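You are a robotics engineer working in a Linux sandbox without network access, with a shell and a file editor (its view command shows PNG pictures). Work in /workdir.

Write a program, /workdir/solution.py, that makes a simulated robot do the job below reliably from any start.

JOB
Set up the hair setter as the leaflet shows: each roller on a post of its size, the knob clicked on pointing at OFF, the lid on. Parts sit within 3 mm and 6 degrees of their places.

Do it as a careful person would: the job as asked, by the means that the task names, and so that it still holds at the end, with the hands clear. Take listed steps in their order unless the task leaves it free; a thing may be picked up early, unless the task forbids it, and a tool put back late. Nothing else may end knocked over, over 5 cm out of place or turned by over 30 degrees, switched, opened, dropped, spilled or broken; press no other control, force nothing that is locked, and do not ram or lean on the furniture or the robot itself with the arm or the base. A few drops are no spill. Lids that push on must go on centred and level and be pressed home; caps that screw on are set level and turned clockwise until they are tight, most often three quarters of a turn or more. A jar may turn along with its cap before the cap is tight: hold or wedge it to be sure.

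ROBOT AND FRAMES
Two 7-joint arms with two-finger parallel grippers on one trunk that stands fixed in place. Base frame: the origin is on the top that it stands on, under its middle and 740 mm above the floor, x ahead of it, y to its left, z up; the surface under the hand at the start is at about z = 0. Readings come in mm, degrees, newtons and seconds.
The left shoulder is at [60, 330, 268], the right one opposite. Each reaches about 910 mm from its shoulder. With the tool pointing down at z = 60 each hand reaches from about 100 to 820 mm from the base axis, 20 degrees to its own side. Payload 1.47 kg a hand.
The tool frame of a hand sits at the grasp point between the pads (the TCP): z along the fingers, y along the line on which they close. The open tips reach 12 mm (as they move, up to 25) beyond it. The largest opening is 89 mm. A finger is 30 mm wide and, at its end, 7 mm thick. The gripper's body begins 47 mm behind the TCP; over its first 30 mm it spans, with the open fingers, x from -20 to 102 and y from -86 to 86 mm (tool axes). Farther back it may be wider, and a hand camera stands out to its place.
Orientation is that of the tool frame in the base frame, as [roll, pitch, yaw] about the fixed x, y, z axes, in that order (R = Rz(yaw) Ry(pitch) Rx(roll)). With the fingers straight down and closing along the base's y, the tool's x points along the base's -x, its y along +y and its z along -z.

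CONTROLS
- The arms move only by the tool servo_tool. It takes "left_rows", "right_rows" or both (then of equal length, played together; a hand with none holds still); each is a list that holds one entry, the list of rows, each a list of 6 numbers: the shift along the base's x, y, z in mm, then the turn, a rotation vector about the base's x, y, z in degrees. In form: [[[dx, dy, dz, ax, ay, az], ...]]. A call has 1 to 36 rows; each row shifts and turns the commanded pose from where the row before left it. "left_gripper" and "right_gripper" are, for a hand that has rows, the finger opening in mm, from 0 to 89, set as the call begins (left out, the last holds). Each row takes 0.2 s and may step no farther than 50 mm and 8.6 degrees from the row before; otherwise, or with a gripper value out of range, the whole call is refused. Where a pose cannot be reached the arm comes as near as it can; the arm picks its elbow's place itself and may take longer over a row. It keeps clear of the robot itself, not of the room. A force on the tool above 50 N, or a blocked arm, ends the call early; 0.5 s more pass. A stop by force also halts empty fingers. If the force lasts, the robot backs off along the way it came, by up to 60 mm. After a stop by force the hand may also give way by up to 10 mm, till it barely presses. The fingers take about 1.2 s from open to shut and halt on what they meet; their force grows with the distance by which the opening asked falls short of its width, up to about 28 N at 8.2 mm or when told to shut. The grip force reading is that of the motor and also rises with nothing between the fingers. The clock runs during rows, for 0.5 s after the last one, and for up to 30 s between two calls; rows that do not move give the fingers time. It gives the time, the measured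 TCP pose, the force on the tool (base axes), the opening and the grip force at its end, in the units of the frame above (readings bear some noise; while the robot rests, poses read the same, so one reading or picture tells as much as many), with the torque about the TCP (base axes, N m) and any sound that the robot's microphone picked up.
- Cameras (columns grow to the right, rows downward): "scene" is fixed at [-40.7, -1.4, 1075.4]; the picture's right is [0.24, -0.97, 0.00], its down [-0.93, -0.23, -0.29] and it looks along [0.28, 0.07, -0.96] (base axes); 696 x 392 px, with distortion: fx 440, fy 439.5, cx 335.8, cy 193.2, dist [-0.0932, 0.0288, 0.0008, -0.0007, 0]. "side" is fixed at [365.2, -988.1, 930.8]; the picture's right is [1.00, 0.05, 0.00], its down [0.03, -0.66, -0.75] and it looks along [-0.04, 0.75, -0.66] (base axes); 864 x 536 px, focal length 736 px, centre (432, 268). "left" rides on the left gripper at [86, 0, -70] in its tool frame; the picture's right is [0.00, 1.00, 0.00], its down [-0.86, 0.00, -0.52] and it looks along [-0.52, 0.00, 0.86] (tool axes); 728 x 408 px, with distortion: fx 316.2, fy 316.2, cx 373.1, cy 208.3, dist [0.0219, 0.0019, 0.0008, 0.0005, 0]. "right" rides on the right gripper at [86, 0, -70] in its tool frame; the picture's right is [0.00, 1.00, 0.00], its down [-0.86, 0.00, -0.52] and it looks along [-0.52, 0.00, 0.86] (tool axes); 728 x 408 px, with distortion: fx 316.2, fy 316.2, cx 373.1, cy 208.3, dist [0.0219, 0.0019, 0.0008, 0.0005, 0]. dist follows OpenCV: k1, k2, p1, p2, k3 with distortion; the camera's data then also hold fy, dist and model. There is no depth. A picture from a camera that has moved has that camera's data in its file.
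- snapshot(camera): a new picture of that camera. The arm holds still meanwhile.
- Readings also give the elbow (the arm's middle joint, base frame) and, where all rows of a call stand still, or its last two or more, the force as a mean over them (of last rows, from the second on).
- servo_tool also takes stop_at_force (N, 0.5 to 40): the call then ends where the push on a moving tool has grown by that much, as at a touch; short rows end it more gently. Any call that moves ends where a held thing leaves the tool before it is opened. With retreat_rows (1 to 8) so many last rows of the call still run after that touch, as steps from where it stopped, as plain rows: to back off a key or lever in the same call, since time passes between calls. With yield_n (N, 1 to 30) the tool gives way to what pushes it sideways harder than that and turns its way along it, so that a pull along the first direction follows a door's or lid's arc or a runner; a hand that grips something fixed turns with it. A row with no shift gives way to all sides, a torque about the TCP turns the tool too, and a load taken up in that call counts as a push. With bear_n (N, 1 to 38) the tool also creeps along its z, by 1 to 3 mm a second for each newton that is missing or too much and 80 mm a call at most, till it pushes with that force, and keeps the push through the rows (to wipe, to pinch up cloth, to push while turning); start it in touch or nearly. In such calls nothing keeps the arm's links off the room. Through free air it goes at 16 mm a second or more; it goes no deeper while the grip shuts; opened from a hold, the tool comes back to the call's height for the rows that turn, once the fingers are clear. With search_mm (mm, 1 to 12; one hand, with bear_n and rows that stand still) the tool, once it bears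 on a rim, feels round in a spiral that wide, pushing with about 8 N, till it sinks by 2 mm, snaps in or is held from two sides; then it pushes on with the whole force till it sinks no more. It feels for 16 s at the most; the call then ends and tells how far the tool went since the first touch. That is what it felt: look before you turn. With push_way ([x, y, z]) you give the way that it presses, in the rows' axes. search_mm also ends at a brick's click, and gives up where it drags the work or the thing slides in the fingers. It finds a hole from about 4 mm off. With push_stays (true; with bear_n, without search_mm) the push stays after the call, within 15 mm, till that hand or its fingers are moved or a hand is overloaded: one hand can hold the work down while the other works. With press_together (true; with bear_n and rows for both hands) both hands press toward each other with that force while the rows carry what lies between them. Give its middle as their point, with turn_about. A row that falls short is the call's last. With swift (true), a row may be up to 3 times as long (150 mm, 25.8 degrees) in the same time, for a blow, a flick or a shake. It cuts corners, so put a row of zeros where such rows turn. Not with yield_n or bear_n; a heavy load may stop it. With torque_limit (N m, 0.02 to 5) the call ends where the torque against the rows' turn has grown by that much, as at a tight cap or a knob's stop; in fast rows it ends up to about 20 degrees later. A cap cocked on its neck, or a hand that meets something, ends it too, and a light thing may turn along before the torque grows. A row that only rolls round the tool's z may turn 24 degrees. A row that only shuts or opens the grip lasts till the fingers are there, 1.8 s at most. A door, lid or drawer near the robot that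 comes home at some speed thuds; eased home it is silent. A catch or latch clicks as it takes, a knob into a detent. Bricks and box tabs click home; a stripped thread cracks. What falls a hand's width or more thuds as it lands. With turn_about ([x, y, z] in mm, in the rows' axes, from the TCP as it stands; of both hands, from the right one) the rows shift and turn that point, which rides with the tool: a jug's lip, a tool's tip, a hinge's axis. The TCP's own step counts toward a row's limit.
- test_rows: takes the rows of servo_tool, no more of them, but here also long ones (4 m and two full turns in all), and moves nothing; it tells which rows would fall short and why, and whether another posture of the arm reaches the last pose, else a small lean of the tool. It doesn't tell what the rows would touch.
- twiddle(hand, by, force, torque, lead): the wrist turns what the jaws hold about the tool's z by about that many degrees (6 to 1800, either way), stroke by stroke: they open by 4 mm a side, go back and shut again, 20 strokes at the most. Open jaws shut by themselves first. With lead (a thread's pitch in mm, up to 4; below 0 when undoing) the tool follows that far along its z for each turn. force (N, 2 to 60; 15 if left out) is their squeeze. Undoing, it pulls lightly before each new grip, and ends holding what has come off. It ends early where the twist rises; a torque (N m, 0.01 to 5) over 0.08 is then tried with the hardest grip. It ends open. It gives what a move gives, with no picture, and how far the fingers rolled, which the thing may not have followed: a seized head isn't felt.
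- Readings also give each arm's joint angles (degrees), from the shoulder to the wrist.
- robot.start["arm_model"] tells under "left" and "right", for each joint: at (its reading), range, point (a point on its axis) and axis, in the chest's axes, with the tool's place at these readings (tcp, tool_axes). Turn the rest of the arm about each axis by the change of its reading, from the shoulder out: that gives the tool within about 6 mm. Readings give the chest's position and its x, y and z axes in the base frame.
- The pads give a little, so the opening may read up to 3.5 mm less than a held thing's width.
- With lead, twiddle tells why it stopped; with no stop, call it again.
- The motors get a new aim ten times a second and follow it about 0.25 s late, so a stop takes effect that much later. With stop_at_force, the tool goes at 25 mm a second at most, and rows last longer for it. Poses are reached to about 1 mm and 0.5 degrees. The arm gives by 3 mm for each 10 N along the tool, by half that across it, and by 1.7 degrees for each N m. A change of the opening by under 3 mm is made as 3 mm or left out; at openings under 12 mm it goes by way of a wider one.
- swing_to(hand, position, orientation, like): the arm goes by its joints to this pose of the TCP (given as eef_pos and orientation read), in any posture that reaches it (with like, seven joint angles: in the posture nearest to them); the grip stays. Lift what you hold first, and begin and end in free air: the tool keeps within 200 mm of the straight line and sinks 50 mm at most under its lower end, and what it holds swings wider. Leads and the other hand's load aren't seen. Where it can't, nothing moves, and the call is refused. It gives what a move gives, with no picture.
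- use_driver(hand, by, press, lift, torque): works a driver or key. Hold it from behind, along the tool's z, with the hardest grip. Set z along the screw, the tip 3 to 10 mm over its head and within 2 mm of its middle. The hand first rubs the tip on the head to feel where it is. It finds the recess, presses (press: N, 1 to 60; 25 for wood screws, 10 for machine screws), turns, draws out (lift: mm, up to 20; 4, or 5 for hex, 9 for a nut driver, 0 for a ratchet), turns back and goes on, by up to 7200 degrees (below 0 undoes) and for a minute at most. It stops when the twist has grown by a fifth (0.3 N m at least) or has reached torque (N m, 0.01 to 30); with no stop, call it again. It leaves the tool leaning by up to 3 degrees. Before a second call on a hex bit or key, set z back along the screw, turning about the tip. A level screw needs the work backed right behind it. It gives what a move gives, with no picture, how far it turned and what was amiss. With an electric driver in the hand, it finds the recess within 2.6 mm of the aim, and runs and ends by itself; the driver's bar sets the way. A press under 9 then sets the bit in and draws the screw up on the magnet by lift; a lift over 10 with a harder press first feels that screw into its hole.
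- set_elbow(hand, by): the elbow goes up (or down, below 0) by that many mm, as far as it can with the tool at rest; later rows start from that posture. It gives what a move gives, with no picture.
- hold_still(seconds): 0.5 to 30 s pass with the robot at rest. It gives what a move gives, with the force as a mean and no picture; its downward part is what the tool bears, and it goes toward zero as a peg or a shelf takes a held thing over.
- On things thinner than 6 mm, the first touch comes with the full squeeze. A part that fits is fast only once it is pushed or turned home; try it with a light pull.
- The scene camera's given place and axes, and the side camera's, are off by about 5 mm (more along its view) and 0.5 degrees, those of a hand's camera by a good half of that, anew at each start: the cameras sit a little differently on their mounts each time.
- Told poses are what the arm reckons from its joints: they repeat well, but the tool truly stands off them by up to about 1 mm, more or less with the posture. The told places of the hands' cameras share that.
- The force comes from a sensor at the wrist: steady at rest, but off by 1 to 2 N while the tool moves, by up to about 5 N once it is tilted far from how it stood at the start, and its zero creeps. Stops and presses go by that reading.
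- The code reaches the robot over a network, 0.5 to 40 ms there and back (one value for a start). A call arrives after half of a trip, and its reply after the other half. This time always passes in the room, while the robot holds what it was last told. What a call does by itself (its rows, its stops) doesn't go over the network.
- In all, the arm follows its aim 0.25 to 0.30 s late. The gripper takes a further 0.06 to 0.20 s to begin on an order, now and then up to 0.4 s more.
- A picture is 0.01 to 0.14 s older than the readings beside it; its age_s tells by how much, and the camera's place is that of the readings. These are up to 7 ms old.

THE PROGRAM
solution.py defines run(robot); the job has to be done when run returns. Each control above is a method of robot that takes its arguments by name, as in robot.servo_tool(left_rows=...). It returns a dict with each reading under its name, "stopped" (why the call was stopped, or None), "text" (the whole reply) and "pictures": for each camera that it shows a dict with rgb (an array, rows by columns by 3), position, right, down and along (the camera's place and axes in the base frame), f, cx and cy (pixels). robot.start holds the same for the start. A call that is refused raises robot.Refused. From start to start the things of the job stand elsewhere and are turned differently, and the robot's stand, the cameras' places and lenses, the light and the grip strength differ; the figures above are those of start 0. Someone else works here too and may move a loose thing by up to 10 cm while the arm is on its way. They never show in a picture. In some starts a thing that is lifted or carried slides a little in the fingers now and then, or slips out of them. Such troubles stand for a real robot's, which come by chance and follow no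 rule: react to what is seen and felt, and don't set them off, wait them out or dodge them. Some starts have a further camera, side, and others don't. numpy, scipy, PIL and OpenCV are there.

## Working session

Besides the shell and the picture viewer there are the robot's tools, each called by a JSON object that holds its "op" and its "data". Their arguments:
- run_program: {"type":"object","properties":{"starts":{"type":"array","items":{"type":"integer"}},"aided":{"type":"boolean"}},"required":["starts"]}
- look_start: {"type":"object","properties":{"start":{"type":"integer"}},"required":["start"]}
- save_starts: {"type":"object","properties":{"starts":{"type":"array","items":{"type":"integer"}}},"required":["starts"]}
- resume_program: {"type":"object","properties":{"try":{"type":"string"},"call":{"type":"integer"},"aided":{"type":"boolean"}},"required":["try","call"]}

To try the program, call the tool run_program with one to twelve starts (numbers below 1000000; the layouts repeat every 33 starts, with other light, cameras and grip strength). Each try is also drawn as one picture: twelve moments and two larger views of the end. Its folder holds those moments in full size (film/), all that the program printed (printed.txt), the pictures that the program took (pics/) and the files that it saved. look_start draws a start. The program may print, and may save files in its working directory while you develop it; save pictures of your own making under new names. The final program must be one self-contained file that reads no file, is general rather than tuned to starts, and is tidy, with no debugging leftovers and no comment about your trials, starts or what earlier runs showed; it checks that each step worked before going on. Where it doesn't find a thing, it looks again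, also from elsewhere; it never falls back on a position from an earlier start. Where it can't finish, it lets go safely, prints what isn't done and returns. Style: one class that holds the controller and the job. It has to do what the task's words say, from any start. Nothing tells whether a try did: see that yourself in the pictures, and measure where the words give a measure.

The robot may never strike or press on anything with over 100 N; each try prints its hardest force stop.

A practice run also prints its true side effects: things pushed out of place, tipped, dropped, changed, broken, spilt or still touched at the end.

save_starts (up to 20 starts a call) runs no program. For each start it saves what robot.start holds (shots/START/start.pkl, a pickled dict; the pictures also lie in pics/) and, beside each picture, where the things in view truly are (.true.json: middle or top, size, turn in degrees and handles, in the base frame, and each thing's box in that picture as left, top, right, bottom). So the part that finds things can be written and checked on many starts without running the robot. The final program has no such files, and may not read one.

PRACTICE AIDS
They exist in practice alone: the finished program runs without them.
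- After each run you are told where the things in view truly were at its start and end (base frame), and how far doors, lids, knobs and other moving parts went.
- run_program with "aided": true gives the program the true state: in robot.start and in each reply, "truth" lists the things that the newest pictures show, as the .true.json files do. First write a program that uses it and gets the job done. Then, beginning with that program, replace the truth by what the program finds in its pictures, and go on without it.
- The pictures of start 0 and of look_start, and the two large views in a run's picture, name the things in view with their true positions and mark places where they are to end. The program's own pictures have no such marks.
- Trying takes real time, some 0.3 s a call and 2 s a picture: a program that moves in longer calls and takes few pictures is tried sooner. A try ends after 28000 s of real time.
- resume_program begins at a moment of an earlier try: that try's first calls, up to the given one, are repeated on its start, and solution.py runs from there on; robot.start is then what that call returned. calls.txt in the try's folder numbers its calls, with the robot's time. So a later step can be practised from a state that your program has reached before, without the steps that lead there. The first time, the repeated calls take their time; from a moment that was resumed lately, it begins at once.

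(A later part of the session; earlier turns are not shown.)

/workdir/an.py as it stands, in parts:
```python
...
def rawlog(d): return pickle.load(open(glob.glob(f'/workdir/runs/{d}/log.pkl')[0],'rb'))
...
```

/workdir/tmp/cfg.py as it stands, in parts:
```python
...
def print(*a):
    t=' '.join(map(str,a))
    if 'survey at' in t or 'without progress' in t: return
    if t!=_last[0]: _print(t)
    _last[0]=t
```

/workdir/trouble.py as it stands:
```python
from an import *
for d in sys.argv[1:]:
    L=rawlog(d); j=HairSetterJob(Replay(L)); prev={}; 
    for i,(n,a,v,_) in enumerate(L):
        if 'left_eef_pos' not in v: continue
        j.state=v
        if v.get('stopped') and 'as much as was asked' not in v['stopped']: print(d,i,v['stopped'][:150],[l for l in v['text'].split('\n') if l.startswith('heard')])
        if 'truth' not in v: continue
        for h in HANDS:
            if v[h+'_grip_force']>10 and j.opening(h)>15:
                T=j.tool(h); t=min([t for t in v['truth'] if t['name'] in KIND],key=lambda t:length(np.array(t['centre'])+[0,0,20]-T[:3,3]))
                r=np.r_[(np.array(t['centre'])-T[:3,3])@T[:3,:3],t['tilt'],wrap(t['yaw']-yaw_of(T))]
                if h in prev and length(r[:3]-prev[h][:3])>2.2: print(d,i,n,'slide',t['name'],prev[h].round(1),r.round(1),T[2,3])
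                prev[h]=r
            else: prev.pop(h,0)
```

{"op": "run_program", "data": {"starts": [103,111,119,113,114,115], "aided": true}}

```text
start 103: the program ran to its end; ended at 1267 s after 805 calls; force stops 0; side effects: none; picture: runs/018_start103/film.png
truly, at the start (base frame, mm): hair setter base middle [243.0, 6.0, 46.0], turned 170.0 degrees; large roller middle [444.0, 311.0, 31.0], turned -157.0 degrees; large roller middle [472.0, 396.0, 31.0], turned -83.0 degrees; large roller middle [349.0, 182.0, 31.0], turned -54.0 degrees; large roller middle [241.0, 418.0, 31.0], turned 56.0 degrees; medium roller middle [113.0, 258.0, 31.0], turned 39.0 degrees; medium roller middle [336.0, 248.0, 31.0], turned -47.0 degrees; medium roller middle [249.0, 284.0, 31.0], turned -63.0 degrees; medium roller middle [341.0, 488.0, 31.0], turned 111.0 degrees; small roller middle [197.0, 176.0, 31.0], turned 11.0 degrees; small roller middle [411.0, 218.0, 31.0], turned 147.0 degrees; small roller middle [314.0, 319.0, 31.0], turned -96.0 degrees; small roller middle [452.0, 120.0, 31.0], turned -20.0 degrees; clip holder middle [181.0, -151.0, 21.0], turned -86.0 degrees; setter lid middle [382.0, -406.0, 48.0], turned -132.0 degrees; heat knob middle [272.0, -239.0, 9.0], turned -89.0 degrees
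truly, at the end (base frame, mm): hair setter base middle [243.0, 6.0, 46.0], turned 170.0 degrees; large roller middle [248.0, -39.0, 73.0], turned 115.0 degrees; large roller middle [338.0, -55.0, 73.0], turned -138.0 degrees; large roller middle [293.0, -47.0, 73.0], turned -111.0 degrees; large roller middle [203.0, -32.0, 73.0], turned 1.0 degrees; medium roller middle [113.0, 258.0, 31.0], turned 39.0 degrees; medium roller middle [302.0, -1.0, 73.0], turned -57.0 degrees; medium roller middle [347.0, -8.0, 73.0], turned 46.0 degrees; medium roller middle [211.0, 15.0, 73.0], turned 86.0 degrees; small roller middle [264.0, 49.0, 73.0], turned 16.0 degrees; small roller middle [309.0, 40.0, 73.0], turned 133.0 degrees; small roller middle [218.0, 56.0, 73.0], turned 164.0 degrees; small roller middle [354.0, 32.0, 73.0], turned -132.0 degrees; clip holder middle [135.0, -17.0, 63.0], turned 173.0 degrees; setter lid middle [279.0, 0.0, 90.0], turned -10.0 degrees; heat knob middle [148.0, 63.0, 52.0], turned 170.0 degrees
Looking again: the medium roller has left the fingers.
Looking again: the arm does not reach.
Looking again: it found no way there; nothing moved.
  GAVE UP medium 765
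  DROP small B 802 [459. 127. 209.]
Looking again: the small roller has left the fingers.
  DROP knob B 1007 [ 243. -190.  220.]
Looking again: the knob has left the fingers.
  DROP holder B 1087 [ 146. -116.  208.]
Looking again: the clip holder has left the fingers.
  DROP lid B 1258 [ 431. -290.  244.]
Looking again: the lid has left the fingers.
t 1266.6 real 1410

start 111: the program ran to its end; ended at 815 s after 525 calls; force stops 0; side effects: none; picture: runs/018_start111/film.png
truly, at the start (base frame, mm): hair setter base middle [233.0, -90.0, 46.0], turned 165.0 degrees; large roller middle [402.0, 247.0, 31.0], turned -164.0 degrees; large roller middle [291.0, 308.0, 31.0], turned 106.0 degrees; large roller middle [209.0, 254.0, 31.0], turned -99.0 degrees; large roller middle [96.0, 239.0, 31.0], turned -81.0 degrees; medium roller middle [113.0, 187.0, 31.0], turned -155.0 degrees; medium roller middle [365.0, 150.0, 31.0], turned 3.0 degrees; medium roller middle [412.0, 174.0, 31.0], turned 103.0 degrees; medium roller middle [212.0, 332.0, 31.0], turned -66.0 degrees; small roller middle [91.0, 91.0, 31.0], turned 35.0 degrees; small roller middle [435.0, 298.0, 31.0], turned -110.0 degrees; small roller middle [324.0, 217.0, 31.0], turned 170.0 degrees; small roller middle [264.0, 204.0, 31.0], turned -34.0 degrees; clip holder middle [295.0, -342.0, 21.0], turned 124.0 degrees; setter lid middle [429.0, -364.0, 48.0], turned -92.0 degrees; heat knob middle [224.0, -305.0, 9.0], turned -173.0 degrees
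truly, at the end (base frame, mm): hair setter base middle [233.0, -90.0, 46.0], turned 165.0 degrees; large roller middle [323.0, -160.0, 73.0], turned 151.0 degrees; large roller middle [279.0, -148.0, 73.0], turned 31.0 degrees; large roller middle [235.0, -135.0, 73.0], turned -144.0 degrees; large roller middle [190.0, -124.0, 73.0], turned 145.0 degrees; medium roller middle [247.0, -91.0, 73.0], turned -65.0 degrees; medium roller middle [292.0, -103.0, 73.0], turned -11.0 degrees; medium roller middle [202.0, -79.0, 73.0], turned 58.0 degrees; medium roller middle [336.0, -114.0, 73.0], turned -82.0 degrees; small roller middle [213.0, -38.0, 73.0], turned 21.0 degrees; small roller middle [302.0, -62.0, 73.0], turned 85.0 degrees; small roller middle [346.0, -74.0, 73.0], turned 58.0 degrees; small roller middle [257.0, -50.0, 73.0], turned -18.0 degrees; clip holder middle [124.0, -102.0, 63.0], turned 165.0 degrees; setter lid middle [269.0, -100.0, 90.0], turned -15.0 degrees; heat knob middle [144.0, -24.0, 52.0], turned 165.0 degrees
  DROP small B 379 [306. 157. 216.]
Looking again: the small roller has left the fingers.
  DROP knob B 603 [ 190. -269.  228.]
Looking again: the knob has left the fingers.
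  DROP holder B 680 [ 182. -252.  222.]
Looking again: the clip holder has left the fingers.
  DROP lid B 800 [ 412. -305.  244.]
Looking again: the lid has left the fingers.
t 815.2 real 962

start 119: the program ran to its end; ended at 678 s after 469 calls; force stops 0; side effects: none; picture: runs/018_start119/film.png
truly, at the start (base frame, mm): hair setter base middle [332.0, -38.0, 46.0], turned -84.0 degrees; large roller middle [375.0, 303.0, 31.0], turned 82.0 degrees; large roller middle [219.0, 396.0, 31.0], turned 169.0 degrees; large roller middle [165.0, 160.0, 31.0], turned -70.0 degrees; large roller middle [130.0, 402.0, 31.0], turned 93.0 degrees; medium roller middle [216.0, 239.0, 31.0], turned -176.0 degrees; medium roller middle [278.0, 256.0, 31.0], turned -68.0 degrees; medium roller middle [186.0, 285.0, 31.0], turned 28.0 degrees; medium roller middle [271.0, 341.0, 31.0], turned -27.0 degrees; small roller middle [343.0, 152.0, 31.0], turned -110.0 degrees; small roller middle [469.0, 352.0, 31.0], turned -60.0 degrees; small roller middle [325.0, 296.0, 31.0], turned 87.0 degrees; small roller middle [274.0, 205.0, 31.0], turned -91.0 degrees; clip holder middle [116.0, -111.0, 21.0], turned 88.0 degrees; setter lid middle [421.0, -378.0, 48.0], turned 101.0 degrees; heat knob middle [177.0, -280.0, 9.0], turned -32.0 degrees
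truly, at the end (base frame, mm): hair setter base middle [332.0, -38.0, 46.0], turned -84.0 degrees; large roller middle [365.0, 71.0, 73.0], turned 74.0 degrees; large roller middle [370.0, 25.0, 73.0], turned 175.0 degrees; large roller middle [379.0, -66.0, 73.0], turned -109.0 degrees; large roller middle [374.0, -21.0, 73.0], turned -36.0 degrees; medium roller middle [327.0, -26.0, 73.0], turned 115.0 degrees; medium roller middle [318.0, 66.0, 73.0], turned -47.0 degrees; medium roller middle [323.0, 21.0, 73.0], turned -55.0 degrees; medium roller middle [332.0, -72.0, 73.0], turned -66.0 degrees; small roller middle [291.0, -76.0, 73.0], turned -99.0 degrees; small roller middle [276.0, 61.0, 73.0], turned -144.0 degrees; small roller middle [285.0, -30.0, 73.0], turned 63.0 degrees; small roller middle [281.0, 15.0, 73.0], turned -84.0 degrees; clip holder middle [382.0, -136.0, 63.0], turned -82.0 degrees; setter lid middle [328.0, -3.0, 90.0], turned 96.0 degrees; heat knob middle [303.0, -145.0, 52.0], turned -84.0 degrees
  DROP small B 385 [364. 168. 208.]
Looking again: the small roller has left the fingers.
  DROP knob B 603 [ 254. -239.  201.]
Looking again: the knob has left the fingers.
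  DROP holder B 679 [ 160. -100.  206.]
Looking again: the clip holder has left the fingers.
  DROP lid B 739 [ 405. -330.  244.]
Looking again: the lid has left the fingers.
t 677.9 real 823

start 113: the program ran to its end; ended at 1047 s after 658 calls; force stops 0; side effects: none; picture: runs/018_start113/film.png
truly, at the start (base frame, mm): hair setter base middle [300.0, -178.0, 46.0], turned -85.0 degrees; large roller middle [407.0, 162.0, 31.0], turned 104.0 degrees; large roller middle [368.0, 251.0, 31.0], turned -174.0 degrees; large roller middle [102.0, -33.0, 31.0], turned -6.0 degrees; large roller middle [113.0, 219.0, 31.0], turned -118.0 degrees; medium roller middle [219.0, 134.0, 31.0], turned 3.0 degrees; medium roller middle [223.0, 84.0, 31.0], turned -96.0 degrees; medium roller middle [229.0, 242.0, 31.0], turned -53.0 degrees; medium roller middle [414.0, 327.0, 31.0], turned 0.0 degrees; small roller middle [307.0, 74.0, 31.0], turned 146.0 degrees; small roller middle [416.0, 250.0, 31.0], turned 72.0 degrees; small roller middle [291.0, 189.0, 31.0], turned -165.0 degrees; small roller middle [378.0, 54.0, 31.0], turned -40.0 degrees; clip holder middle [472.0, -71.0, 21.0], turned 153.0 degrees; setter lid middle [531.0, -517.0, 48.0], turned 156.0 degrees; heat knob middle [218.0, -405.0, 9.0], turned -19.0 degrees
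truly, at the end (base frame, mm): hair setter base middle [300.0, -178.0, 46.0], turned -85.0 degrees; large roller middle [335.0, -69.0, 73.0], turned 94.0 degrees; large roller middle [339.0, -116.0, 73.0], turned 146.0 degrees; large roller middle [343.0, -162.0, 73.0], turned -46.0 degrees; large roller middle [347.0, -207.0, 73.0], turned 83.0 degrees; medium roller middle [292.0, -119.0, 73.0], turned -22.0 degrees; medium roller middle [288.0, -74.0, 73.0], turned -136.0 degrees; medium roller middle [300.0, -211.0, 73.0], turned -123.0 degrees; medium roller middle [296.0, -165.0, 73.0], turned -70.0 degrees; small roller middle [250.0, -123.0, 73.0], turned 86.0 degrees; small roller middle [258.0, -215.0, 73.0], turned 62.0 degrees; small roller middle [254.0, -169.0, 73.0], turned 140.0 degrees; small roller middle [246.0, -77.0, 73.0], turned -45.0 degrees; clip holder middle [349.0, -278.0, 63.0], turned -83.0 degrees; setter lid middle [297.0, -143.0, 90.0], turned -85.0 degrees; heat knob middle [269.0, -284.0, 52.0], turned -86.0 degrees
Looking again: a large roller is not where it was.
  DROP small B 577 [269.  39. 217.]
Looking again: the small roller has left the fingers.
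  DROP knob B 846 [ 212. -414.  200.]
Looking again: the knob has left the fingers.
  DROP holder B 970 [ 464. -158.  217.]
Looking again: the clip holder has left the fingers.
  DROP lid B 1030 [ 504. -470.  248.]
Looking again: the lid has left the fingers.
t 1047.0 real 1248

start 114: the program ran to its end; ended at 1335 s after 766 calls; force stops 0; side effects: none; picture: runs/018_start114/film.png
truly, at the start (base frame, mm): hair setter base middle [245.0, 2.0, 46.0], turned 79.0 degrees; large roller middle [438.0, 207.0, 31.0], turned -17.0 degrees; large roller middle [263.0, 474.0, 31.0], turned 66.0 degrees; large roller middle [232.0, 245.0, 31.0], turned 52.0 degrees; large roller middle [276.0, 318.0, 31.0], turned -47.0 degrees; medium roller middle [185.0, 321.0, 31.0], turned 27.0 degrees; medium roller middle [338.0, 199.0, 31.0], turned 50.0 degrees; medium roller middle [384.0, 273.0, 31.0], turned -123.0 degrees; medium roller middle [224.0, 377.0, 31.0], turned -45.0 degrees; small roller middle [290.0, 183.0, 31.0], turned 94.0 degrees; small roller middle [433.0, 273.0, 31.0], turned -128.0 degrees; small roller middle [287.0, 255.0, 31.0], turned -172.0 degrees; small roller middle [390.0, 125.0, 31.0], turned -84.0 degrees; clip holder middle [447.0, -60.0, 21.0], turned 132.0 degrees; setter lid middle [340.0, -357.0, 48.0], turned 121.0 degrees; heat knob middle [104.0, -209.0, 9.0], turned -17.0 degrees
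truly, at the end (base frame, mm): hair setter base middle [245.0, 2.0, 46.0], turned 79.0 degrees; large roller middle [199.0, -3.0, 73.0], turned -58.0 degrees; large roller middle [191.0, -48.0, 73.0], turned -139.0 degrees; large roller middle [208.0, 43.0, 73.0], turned 42.0 degrees; large roller middle [182.0, -92.0, 73.0], turned -131.0 degrees; medium roller middle [245.0, -11.0, 73.0], turned 17.0 degrees; medium roller middle [254.0, 35.0, 73.0], turned -5.0 degrees; medium roller middle [237.0, -57.0, 73.0], turned -133.0 degrees; medium roller middle [228.0, -101.0, 73.0], turned -86.0 degrees; small roller middle [218.0, 181.0, 11.0], turned 39.0 degrees; small roller middle [287.0, -19.0, 73.0], turned -165.0 degrees; small roller middle [295.0, 26.0, 73.0], turned -149.0 degrees; small roller middle [269.0, -109.0, 73.0], turned -155.0 degrees; clip holder middle [224.0, 110.0, 63.0], turned 80.0 degrees; setter lid middle [238.0, -33.0, 90.0], turned -101.0 degrees; heat knob middle [303.0, 96.0, 52.0], turned 82.0 degrees
  DROP small B 382 [263. 181. 209.]
Looking again: the small roller has left the fingers.
Looking again: there is no way to bring a small roller home.
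  GAVE UP small 921
  DROP knob B 952 [ 183. -195.  210.]
Looking again: the knob has left the fingers.
  DROP holder B 1082 [446. -66. 213.]
Looking again: the clip holder has left the fingers.
  DROP lid B 1143 [ 331. -312.  244.]
Looking again: the lid has left the fingers.
t 1335.2 real 1493

start 115: the program ran to its end; ended at 1339 s after 826 calls; force stops 0; side effects: none; picture: runs/018_start115/film.png
truly, at the start (base frame, mm): hair setter base middle [258.0, -14.0, 46.0], turned -1.0 degrees; large roller middle [399.0, 305.0, 31.0], turned 172.0 degrees; large roller middle [398.0, 369.0, 31.0], turned -90.0 degrees; large roller middle [229.0, 191.0, 31.0], turned -131.0 degrees; large roller middle [168.0, 405.0, 31.0], turned -68.0 degrees; medium roller middle [213.0, 247.0, 31.0], turned -53.0 degrees; medium roller middle [309.0, 154.0, 31.0], turned -83.0 degrees; medium roller middle [240.0, 307.0, 31.0], turned -124.0 degrees; medium roller middle [243.0, 409.0, 31.0], turned 34.0 degrees; small roller middle [143.0, 187.0, 31.0], turned 116.0 degrees; small roller middle [343.0, 317.0, 31.0], turned -19.0 degrees; small roller middle [338.0, 268.0, 31.0], turned 86.0 degrees; small roller middle [287.0, 222.0, 31.0], turned 6.0 degrees; clip holder middle [359.0, -236.0, 21.0], turned -117.0 degrees; setter lid middle [530.0, -410.0, 48.0], turned -121.0 degrees; heat knob middle [199.0, -346.0, 9.0], turned 161.0 degrees
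truly, at the end (base frame, mm): hair setter base middle [258.0, -14.0, 46.0], turned -1.0 degrees; large roller middle [200.0, 31.0, 73.0], turned 91.0 degrees; large roller middle [246.0, 31.0, 73.0], turned -99.0 degrees; large roller middle [291.0, 30.0, 73.0], turned -147.0 degrees; large roller middle [153.0, 31.0, 73.0], turned -84.0 degrees; medium roller middle [291.0, -17.0, 73.0], turned -39.0 degrees; medium roller middle [199.0, -16.0, 73.0], turned -160.0 degrees; medium roller middle [244.0, -16.0, 73.0], turned 101.0 degrees; medium roller middle [153.0, -16.0, 73.0], turned -42.0 degrees; small roller middle [152.0, -57.0, 73.0], turned -170.0 degrees; small roller middle [198.0, -58.0, 73.0], turned -79.0 degrees; small roller middle [290.0, -59.0, 73.0], turned 31.0 degrees; small roller middle [244.0, -58.0, 73.0], turned 78.0 degrees; clip holder middle [361.0, 25.0, 63.0], turned 0.0 degrees; setter lid middle [222.0, -13.0, 90.0], turned -1.0 degrees; heat knob middle [360.0, -55.0, 52.0], turned -2.0 degrees
Looking again: the large roller has left the fingers.
  DROP small B 598 [ 278. -173.  214.]
Looking again: the small roller has left the fingers.
Looking again: the arm does not reach.
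  DROP knob B 990 [ 254. -142.  183.]
Looking again: the knob has left the fingers.
Looking again: it found no way there; nothing moved.
  DROP holder B 1185 [ 396. -160.  215.]
Looking again: the clip holder has left the fingers.
  DROP lid B 1246 [ 535. -383.  243.]
Looking again: the lid has left the fingers.
t 1339.3 real 1519
```

```bash
cd /workdir && export OMP_NUM_THREADS=1; python trouble.py 018_start{103,111,119,113,114,115} | cut -c1-170; python - <<'E'
from an import *
for d in ('018_start103','018_start115','017_start13'):
  L=rawlog(d); c=0
  for i,(n,a,v,_) in enumerate(L):
    if 'left_eef_pos' in v: s=v
    if 'refused' in v or n=='test_rows' and 'fall short' in v['text']:
        c+=1
        h=a.get('hand') or ('left' if 'left_rows' in a else 'right')
        if c<7: print(d,i,n,h,s[h+'_eef_pos'],s[h+'_joint angles'],'->',np.round(a.get('position',0)),np.round(a.get('like',0)),v.get('text','')[:330])
E
```

```text
018_start103 293 stopped (right hand): the held thing left the tool; the commanded pose is now the measured one ['heard: thud']
018_start103 1146 stopped in row 6 (left hand): the held thing left the tool; the commanded pose is now the measured one []
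018_start103 1255 servo_tool slide setter lid [  1.   -0.1  53.7   0.  -60.1] [  0.5  -1.4  59.9   2.  -61.1] 239.9
018_start114 154 swing_to slide large roller [ -5.2   0.2  35.8   0.  -77.9] [ -6.3   0.1  39.2   0.  -75.9] 204.5
018_start115 110 stopped in row 6 (left hand): the held thing left the tool; the commanded pose is now the measured one ['heard: thud']
018_start115 224 swing_to slide small roller [  0.4   0.3  13.3 118.  159.8] [   0.6    0.2   16.3   90.  -180. ] 200.3
018_start115 670 swing_to slide small roller [ 5.9 -1.3 36.9 53.  81.9] [ 5.4 -0.1 39.   3.  77. ] 200.5
018_start103 419 test_rows left [122.3, 218.7, 203.4] [67.9, -43.4, 0.0, 156.3, -3.6, 96.8, -6.7] -> 0 0 left hand would fall short: row 6 (row 6: the arm would meet the robot's body; short by 13.0 mm and 0.0 degrees; no clear posture reaches the last pose from here)
018_start103 442 swing_to left [337.3, 249.6, 515.5] [24.3, 2.0, -14.8, 64.9, 8.7, 143.5, -165.1] -> [ 34. 211. 185.] [102. -88.   0. 174.   0.  94. -48.] 
018_start103 465 swing_to left [337.4, 249.5, 515.9] [24.2, 2.1, -14.8, 64.8, 8.7, 143.6, -165.1] -> [ 34. 211. 185.] [102. -88.   0. 174.   0.  94. -48.] 
018_start103 488 swing_to left [337.4, 249.5, 515.7] [24.2, 2.0, -14.8, 64.9, 8.7, 143.5, -165.1] -> [ 34. 211. 185.] [102. -88.   0. 174.   0.  94. -48.] 
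018_start103 511 swing_to left [337.4, 249.5, 515.5] [24.2, 2.0, -14.7, 64.9, 8.7, 143.5, -165.1] -> [ 34. 211. 185.] [102. -88.   0. 174.   0.  94. -48.] 
018_start103 534 swing_to left [337.4, 249.4, 515.9] [24.2, 2.1, -14.7, 64.8, 8.7, 143.5, -165.1] -> [ 34. 211. 185.] [102. -88.   0. 174.   0.  94. -48.] 
018_start115 809 test_rows left [207.2, -328.5, 200.4] [58.5, 34.3, 22.4, 80.8, -5.1, 54.3, -31.1] -> 0 0 left hand would fall short: row 7 (row 7: the arm would meet the robot's body; short by 16.0 mm and 0.0 degrees; no clear posture reaches the last pose from here; it does with the tool turned by [-14.0, 5.0, 0.0] degrees about the base axes)
018_start115 844 test_rows left [205.8, -327.9, 201.5] [45.3, 39.3, 42.2, 80.2, -20.9, 56.7, -22.0] -> 0 0 left hand would fall short: row 7 (row 7: the arm would meet the robot's body; short by 16.0 mm and 0.0 degrees; no clear posture reaches the last pose from here; it does with the tool turned by [-14.0, 5.0, 0.0] degrees about the base axes)
018_start115 879 test_rows left [206.3, -327.7, 199.7] [62.1, 33.6, 17.6, 80.8, -1.8, 54.5, 148.3] -> 0 0 left hand would fall short: row 7 (row 7: the arm would meet the robot's body; short by 14.0 mm and 0.0 degrees; no clear posture reaches the last pose from here; it does with the tool turned by [5.0, 14.0, -4.0] degrees about the base axes)
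018_start115 913 test_rows left [202.0, -343.8, 200.3] [77.5, 35.7, -2.6, 75.5, 11.9, 56.8, -39.3] -> 0 0 left hand would fall short: row 7 (row 7: the arm would meet the robot's body; short by 19.0 mm and 0.0 degrees; no clear posture reaches the last pose from here; it does with the tool turned by [-14.0, 5.0, 0.0] degrees about the base axes)
018_start115 947 test_rows left [205.6, -327.9, 199.9] [33.8, 50.8, 64.7, 79.0, -42.9, 63.4, -10.9] -> 0 0 left hand would fall short: row 7 (row 7: the arm would meet the robot's body; short by 16.0 mm and 0.0 degrees; no clear posture reaches the last pose from here; it does with the tool turned by [-14.0, 5.0, 0.0] degrees about the base axes)
018_start115 1051 swing_to right [401.5, 318.4, 200.9] [62.1, 37.3, -4.6, 78.6, 28.8, 41.8, 129.5] -> [386. 332. 200.] [ 68.  34.   2.  91. -90.  34. 110.] 
017_start13 1841 test_rows left [193.4, -396.6, 199.8] [62.4, 43.1, 18.6, 70.7, 12.5, 47.7, -54.6] -> 0 0 left hand would fall short: row 7 (row 7: the arm would meet the robot's body; short by 22.0 mm and 0.0 degrees; no clear posture reaches the last pose from here)
017_start13 1950 swing_to left [-69.8, 506.7, 185.3] [-125.1, -53.2, -0.9, 164.7, -1.0, 68.6, 114.4] -> [103. 318. 402.] [-122.  -56.    2.  134.    8.  151.   53.] 
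```

```bash
cd /workdir; ls; wc -l src/*.py; cat build.sh; cat src/e_plan.py
```

```text
an.py
build.sh
bundle.py
cal_tail.py
cam0.py
coll.py
core.py
crops.py
dbg_tail.py
dv.py
ex2_tail.py
ex_tail.py
fake.py
kin0.py
lib0.py
logs.py
mont.py
mp.py
pics
plotlay.py
rec.py
runs
shots
solution.py
src
start0
sub.py
t1.py
t10.py
t11.py
t12.py
t2.py
t3.py
t4.py
t5.py
t6.py
t7.py
t8.py
t9.py
tl.py
tmp
trouble.py
truth.py
zero.py
  261 src/a_geom.py
  118 src/b_things.py
  231 src/c_vision.py
  311 src/d_fit.py
  216 src/e_plan.py
  575 src/f_job.py
 1712 total
#!/bin/bash
# build.sh [dev-tail files]: solution.py from the parts; core.py is the importable copy
cd /workdir; cat src/[a-z]_*.py > core.py; cat core.py "$@" > solution.py
# ---------------------------------------------------------------- planning

YAWS = np.arange(0, 360, 15)
TILTS = (0, 15, -15, 30, -30, 45, -45, 60, -60)
PAD = 8.
TAKE_PLAY, PUT_PLAY = 14, 6
CARRY_HEIGHT = 138.
PARKED = np.array([0., -40, 0, 65, 0, 100, 0])
HAND_BODY = hand_spheres(0)[-15:]


def body_spheres(hand, links):
    """Middles and radii of the spheres round an arm and its gripper's body."""
    middles = np.concatenate([arm_spheres(hand, links), carry(links[..., 7, :, :], HAND_BODY[:, :3])], -2)
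    return middles, np.r_[ARM_SPHERES[:, 4], HAND_BODY[:, 3]]


def sphere_gaps(tools, spheres, solids):
    """How far spheres that ride on the tool keep from the solids."""
    return (distance(carry(tools, spheres[:, :3]), solids) - spheres[:, 3]).min(-1)


def arm_gaps(space, links):
    """How far the arm keeps from the robot itself, and from all else."""
    middles, radii = body_spheres(space.hand, links)
    link = np.r_[ARM_LINK, np.full(len(HAND_BODY), 7)]

    def some(first, last):
        chosen = (link >= first) & (link <= last)
        return middles[..., chosen, :], radii[chosen]

    def gap(solids, first, last):
        at, size = some(first, last)
        return (distance(at, solids, 130) - size).min(-1)
    own = np.min([gap(TRUNK, 2, 7), gap_between(*some(2, 7), *space.other_arm),
                  gap_between(*some(4, 7), *some(0, 1)), gap_between(*some(7, 7), *some(2, 3))], 0)
    return own, gap(space.solids, 1, 5)


def all_round(grip, width, toll):
    """A set of grips: a tool pose in a thing's frame, turned about the thing's axis by each of the yaws."""
    return Record(poses=make_pose(axes=rot('z', YAWS)) @ grip, width=width, toll=toll)


def end_grips(thing):
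    """Sets of grips on a thing's top end (on its other end, if that is up), ever more tilted from its axis."""
    part, lean = PARTS[thing.kind], lean_of(thing.pose)
    for tilt in TILTS:
        pad = make_pose(UP * (part.height - part.depth + PAD), DOWN @ rot('y', tilt))
        corners = carry(pad, [[15, 0, PAD], [-15, 0, PAD]])
        off_table = [0, 0, max(0, 4 - corners[:, 2].min())]
        if lean > 50:
            off_table[0] = -np.sign(tilt) * max(0, np.abs(corners[:, 0]).max() + 3 - part.radius)
        grip = shifted(pad @ make_pose([0, 0, PAD - tip_reach(2 * part.radius)]), off_table)
        yield all_round(flipped(thing.kind) @ grip if lean >= 115 else grip, 2 * part.radius,
                        abs(abs(tilt) - 50) if lean > 50 else abs(tilt) * (.6 + abs(tilt) / 75))


def side_grips(thing):
    """Sets of grips square to a lying thing's axis: across it, or else by its two ends."""
    part = PARTS[thing.kind]
    for turn, shift in product((0, 180, 90, 270), (0, -.5, .5, -1, 1)):
        width, step = (part.height, 9) if turn % 180 else (2 * part.radius, part.height / 3)
        tips = make_pose([min(part.radius - 3.5, 10), 0, part.height / 2], rot('y', 90) @ rot('z', turn))
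        yield all_round(tips @ make_pose([shift * step, 0, -tip_reach(width)]), width, turn % 180 / 9 + 5 * abs(shift))


def way_out(goals, height, slanted):
    """Tool poses that lead from goals up to a height, at first straight up or back along the fingers."""
    back = -goals[..., :3, 2] if slanted else UP
    corner = shifted(goals, 60 * back)
    rise = np.maximum(height - corner[..., 2, 3], 10)[..., None] * UP
    return np.stack([shifted(goals, far * back) for far in (0, 10, 20, 35, 60)]
                    + [shifted(corner, share * rise) for share in (.3, .6, 1)], -3)


def approaches(space, paths, spheres, outline):
    """For each path the best posture at its upper end and a cost, or None where arm, hand or load won't pass."""
    gaps = sphere_gaps(paths, spheres, space.solids + TRUNK)
    moved = outline + (paths[:, 1:] - paths[:, :1])[:, :, None, :3, 3]
    load_gaps = distance(moved, space.solids + TRUNK).min((1, 2))
    trunk_gaps = sphere_gaps(paths, spheres, TRUNK)
    passable = (gaps.min(-1) > .5) & (gaps[:, -1] > 20) & (load_gaps > 0) & (trunk_gaps[:, -1] > 30)
    costs = (3 * np.maximum(9 - gaps.min(-1), 0) + np.maximum(10 - load_gaps, 0)
             + np.maximum(30 - trunk_gaps.min(-1), 0)
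             + np.maximum(25 - sphere_gaps(paths, HAND_BODY, space.solids).min(-1), 0))
    found = [(k, *entry) for k in np.flatnonzero(passable) for entry in zip(*postures(space.hand, paths[k, 0]))]
    best = [None] * len(paths)
    if not found:
        return best
    index, joints, aside = map(np.array, zip(*found))
    trails, kept_up = follow(space.hand, joints, np.swapaxes(paths[index][:, (0, 3, 4, 6, 7)], 0, 1))
    own, other = arm_gaps(space, link_poses(space.hand, trails))
    passes = kept_up & (own.min(1) > 8) & (own[:, -1] > 25) & (other.min(1) > 18)
    strain = np.maximum(15 - np.minimum(trails - JOINT_LOW, JOINT_HIGH - trails).min((1, 2)), 0)
    total = (costs[index] + .2 * aside + strain + .7 * np.maximum(70 - trails[..., 3].min(1), 0)
             + .6 * np.maximum(45 - np.minimum(own, other).min(1), 0)
             + sum(20 * (np.abs(trails[:, -1] - posture).max(1) < 20) for posture in space.shunned))
    for k in np.flatnonzero(passes):
        if best[index[k]] is None or total[k] < best[index[k]].cost:
            best[index[k]] = Record(hand=space.hand, path=paths[index[k]], joints=trails[k, -1], cost=total[k])
    return best


def visits(space, kind, frame, local_grips, opening, may_slant=False):
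    """The best approach for each grip on a thing that has, or is to get, the frame's pose."""
    outline = carry(frame, thing_outline(kind))
    spheres = hand_spheres(opening)
    height = max(200, CARRY_HEIGHT + local_grips[0, 2, 3])
    fitting = sphere_gaps(local_grips, spheres, thing_solids(Record(kind=kind, pose=np.eye(4)))) > -.5
    ways = [approaches(space, way_out(frame @ local_grips, height, slanted), spheres, outline)
            for slanted in {False, may_slant}]
    return [cheapest(pair) if fits else None for fits, *pair in zip(fitting, *ways)]


def cheapest(options):
    return min(filter(None, options), key=lambda option: option.cost, default=None)


def swing_time(start, goal):
    return np.abs(goal - start).max(-1) / 45


def swing_gaps(space, spheres, start, goal):
    """How far arm, hand and load keep from the robot itself and from all else, step by step along a swing."""
    links = link_poses(space.hand, np.linspace(start, goal, int(swing_time(start, goal) * 18) + 3))
    own, other = arm_gaps(space, links)
    tools = links[:, 7]
    own = np.min([own, sphere_gaps(tools, spheres, TRUNK),
                  gap_between(carry(tools, spheres[:, :3]), spheres[:, 3], *space.other_arm)], 0)
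    return np.c_[own, np.minimum(other, sphere_gaps(tools, spheres, space.solids))]


def swing_legs(hand, start, goal):
    """Splits a swing into legs on which the tool neither strays nor sinks much."""
    tcp = link_poses(hand, np.linspace(start, goal, 15))[:, 7, :3, 3]
    if length(tcp - np.linspace(tcp[0], tcp[-1], 15)).max() < 150 and tcp[:, 2].min() > tcp[::14, 2].min() - 30:
        return [goal]
    return swing_legs(hand, start, (start + goal) / 2) + swing_legs(hand, (start + goal) / 2, goal)


def route(space, spheres, start, goal, margins):
    """Postures to swing through, one after the other, with these margins to the robot and to all else; or None."""
    at_start, at_goal = np.minimum(swing_gaps(space, spheres, start, goal)[(0, -1),] - 2, margins)

    def is_free(one, other, wanted):
        return (swing_gaps(space, spheres, one, other) > wanted).all()

    def legs(*stops):
        return [leg for pair in zip(stops, stops[1:]) for leg in swing_legs(space.hand, *pair)]
    if at_goal.min() < 10:
        return None
    if is_free(start, goal, np.minimum(at_start, at_goal)):
        return legs(start, goal)
    chance = np.random.default_rng(0)
    vias = start + chance.uniform(-.1, 1.1, (3000, 7)) * (goal - start) + chance.normal(0, 20, (3000, 7))
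    links, ends = link_poses(space.hand, vias), link_poses(space.hand, [start, goal])
    sound = (in_range(vias) & (links[:, 7, 2, 2] < ends[:, 7, 2, 2].max() + .15) & (links[:, 7, 2, 3] > 200)
             & (links[:, 3, 2, 3] > np.minimum(links[:, 7, 2, 3] + 20, 520)) & (vias[:, 5] > 20) & (vias[:, 3] > 45))
    vias = vias[sound]
    firsts, lasts = [], []
    for via in vias[np.argsort(length(vias - start) + length(goal - vias) - .3 * links[sound, 7, 2, 3])][::2]:
        reached, leads_on = is_free(start, via, at_start), is_free(via, goal, at_goal)
        if reached and leads_on:
            return legs(start, via, goal)
        firsts += [via] if reached else []
        lasts += [via] if leads_on else []
    for first, last in sorted(product(firsts, lasts), key=lambda pair: swing_time(*pair))[:100]:
        if is_free(first, last, np.minimum(at_start, at_goal)):
            return legs(start, first, last, goal)
    return None


def plan_transfer(spaces, thing, grip_sets, targets, period):
    """The cheapest way to take the thing so that the same hand can put it at one of the targets, or None."""
    best = Record(cost=np.inf)
    for grips, space in product(sorted(grip_sets, key=lambda grips: grips.toll), spaces):
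        toll = space.toll + grips.toll
        if toll + 15 > best.cost:
            continue
        takes = visits(space, thing.kind, thing.pose, grips.poses, grips.width + TAKE_PLAY, grips.toll > 0)
        for target in targets:
            if toll + min([take.cost for take in takes if take], default=np.inf) + 12 >= best.cost:
                break
            puts = visits(space, thing.kind, target, grips.poses, grips.width + PUT_PLAY)
            for (i, take), (j, put) in product(enumerate(takes), enumerate(puts)):
                if take and put and (YAWS[i] - YAWS[j]) % period == 0:
                    cost = (toll + take.cost + put.cost + 2 * swing_time(space.joints, take.joints)
                            + 3 * swing_time(take.joints, put.joints))
                    if cost < best.cost:
                        best = Record(cost=cost, thing=thing, way=take, width=grips.width, target=target)
    return best if best.cost < np.inf else None


def plan_put(space, load, targets, period):
    """The cheapest way to bring what a hand holds to one of the targets, or None."""
    turns = make_pose(axes=rot('z', YAWS[YAWS % period == 0]))
    grips = turns @ np.linalg.inv(load.held)
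    return cheapest(Record(cost=way.cost + 3 * swing_time(space.joints, way.joints), way=way, index=index, turn=turn)
                    for index, target in enumerate(targets)
                    for way, turn in zip(visits(space, load.kind, target, grips, load.width + PUT_PLAY), turns) if way)


def plan_press(spaces, pose):
    """The cheapest way to set the shut finger tips on the knob, or else their edge on its middle; or None."""
    part = PARTS['knob']
    for tilt in TILTS[:5]:
        touch = make_pose(UP * part.height, DOWN @ rot('y', tilt)) @ make_pose([14 * np.sign(tilt), 0, -tip_reach(0)])
        touches = make_pose(axes=rot('z', YAWS)) @ touch
        plan = cheapest(Record(cost=space.toll + way.cost + 6 * swing_time(space.joints, way.joints), way=way)
                        for space in spaces for way in visits(space, 'knob', pose, touches, 0) if way)
        if plan:
            return plan
    return None
```

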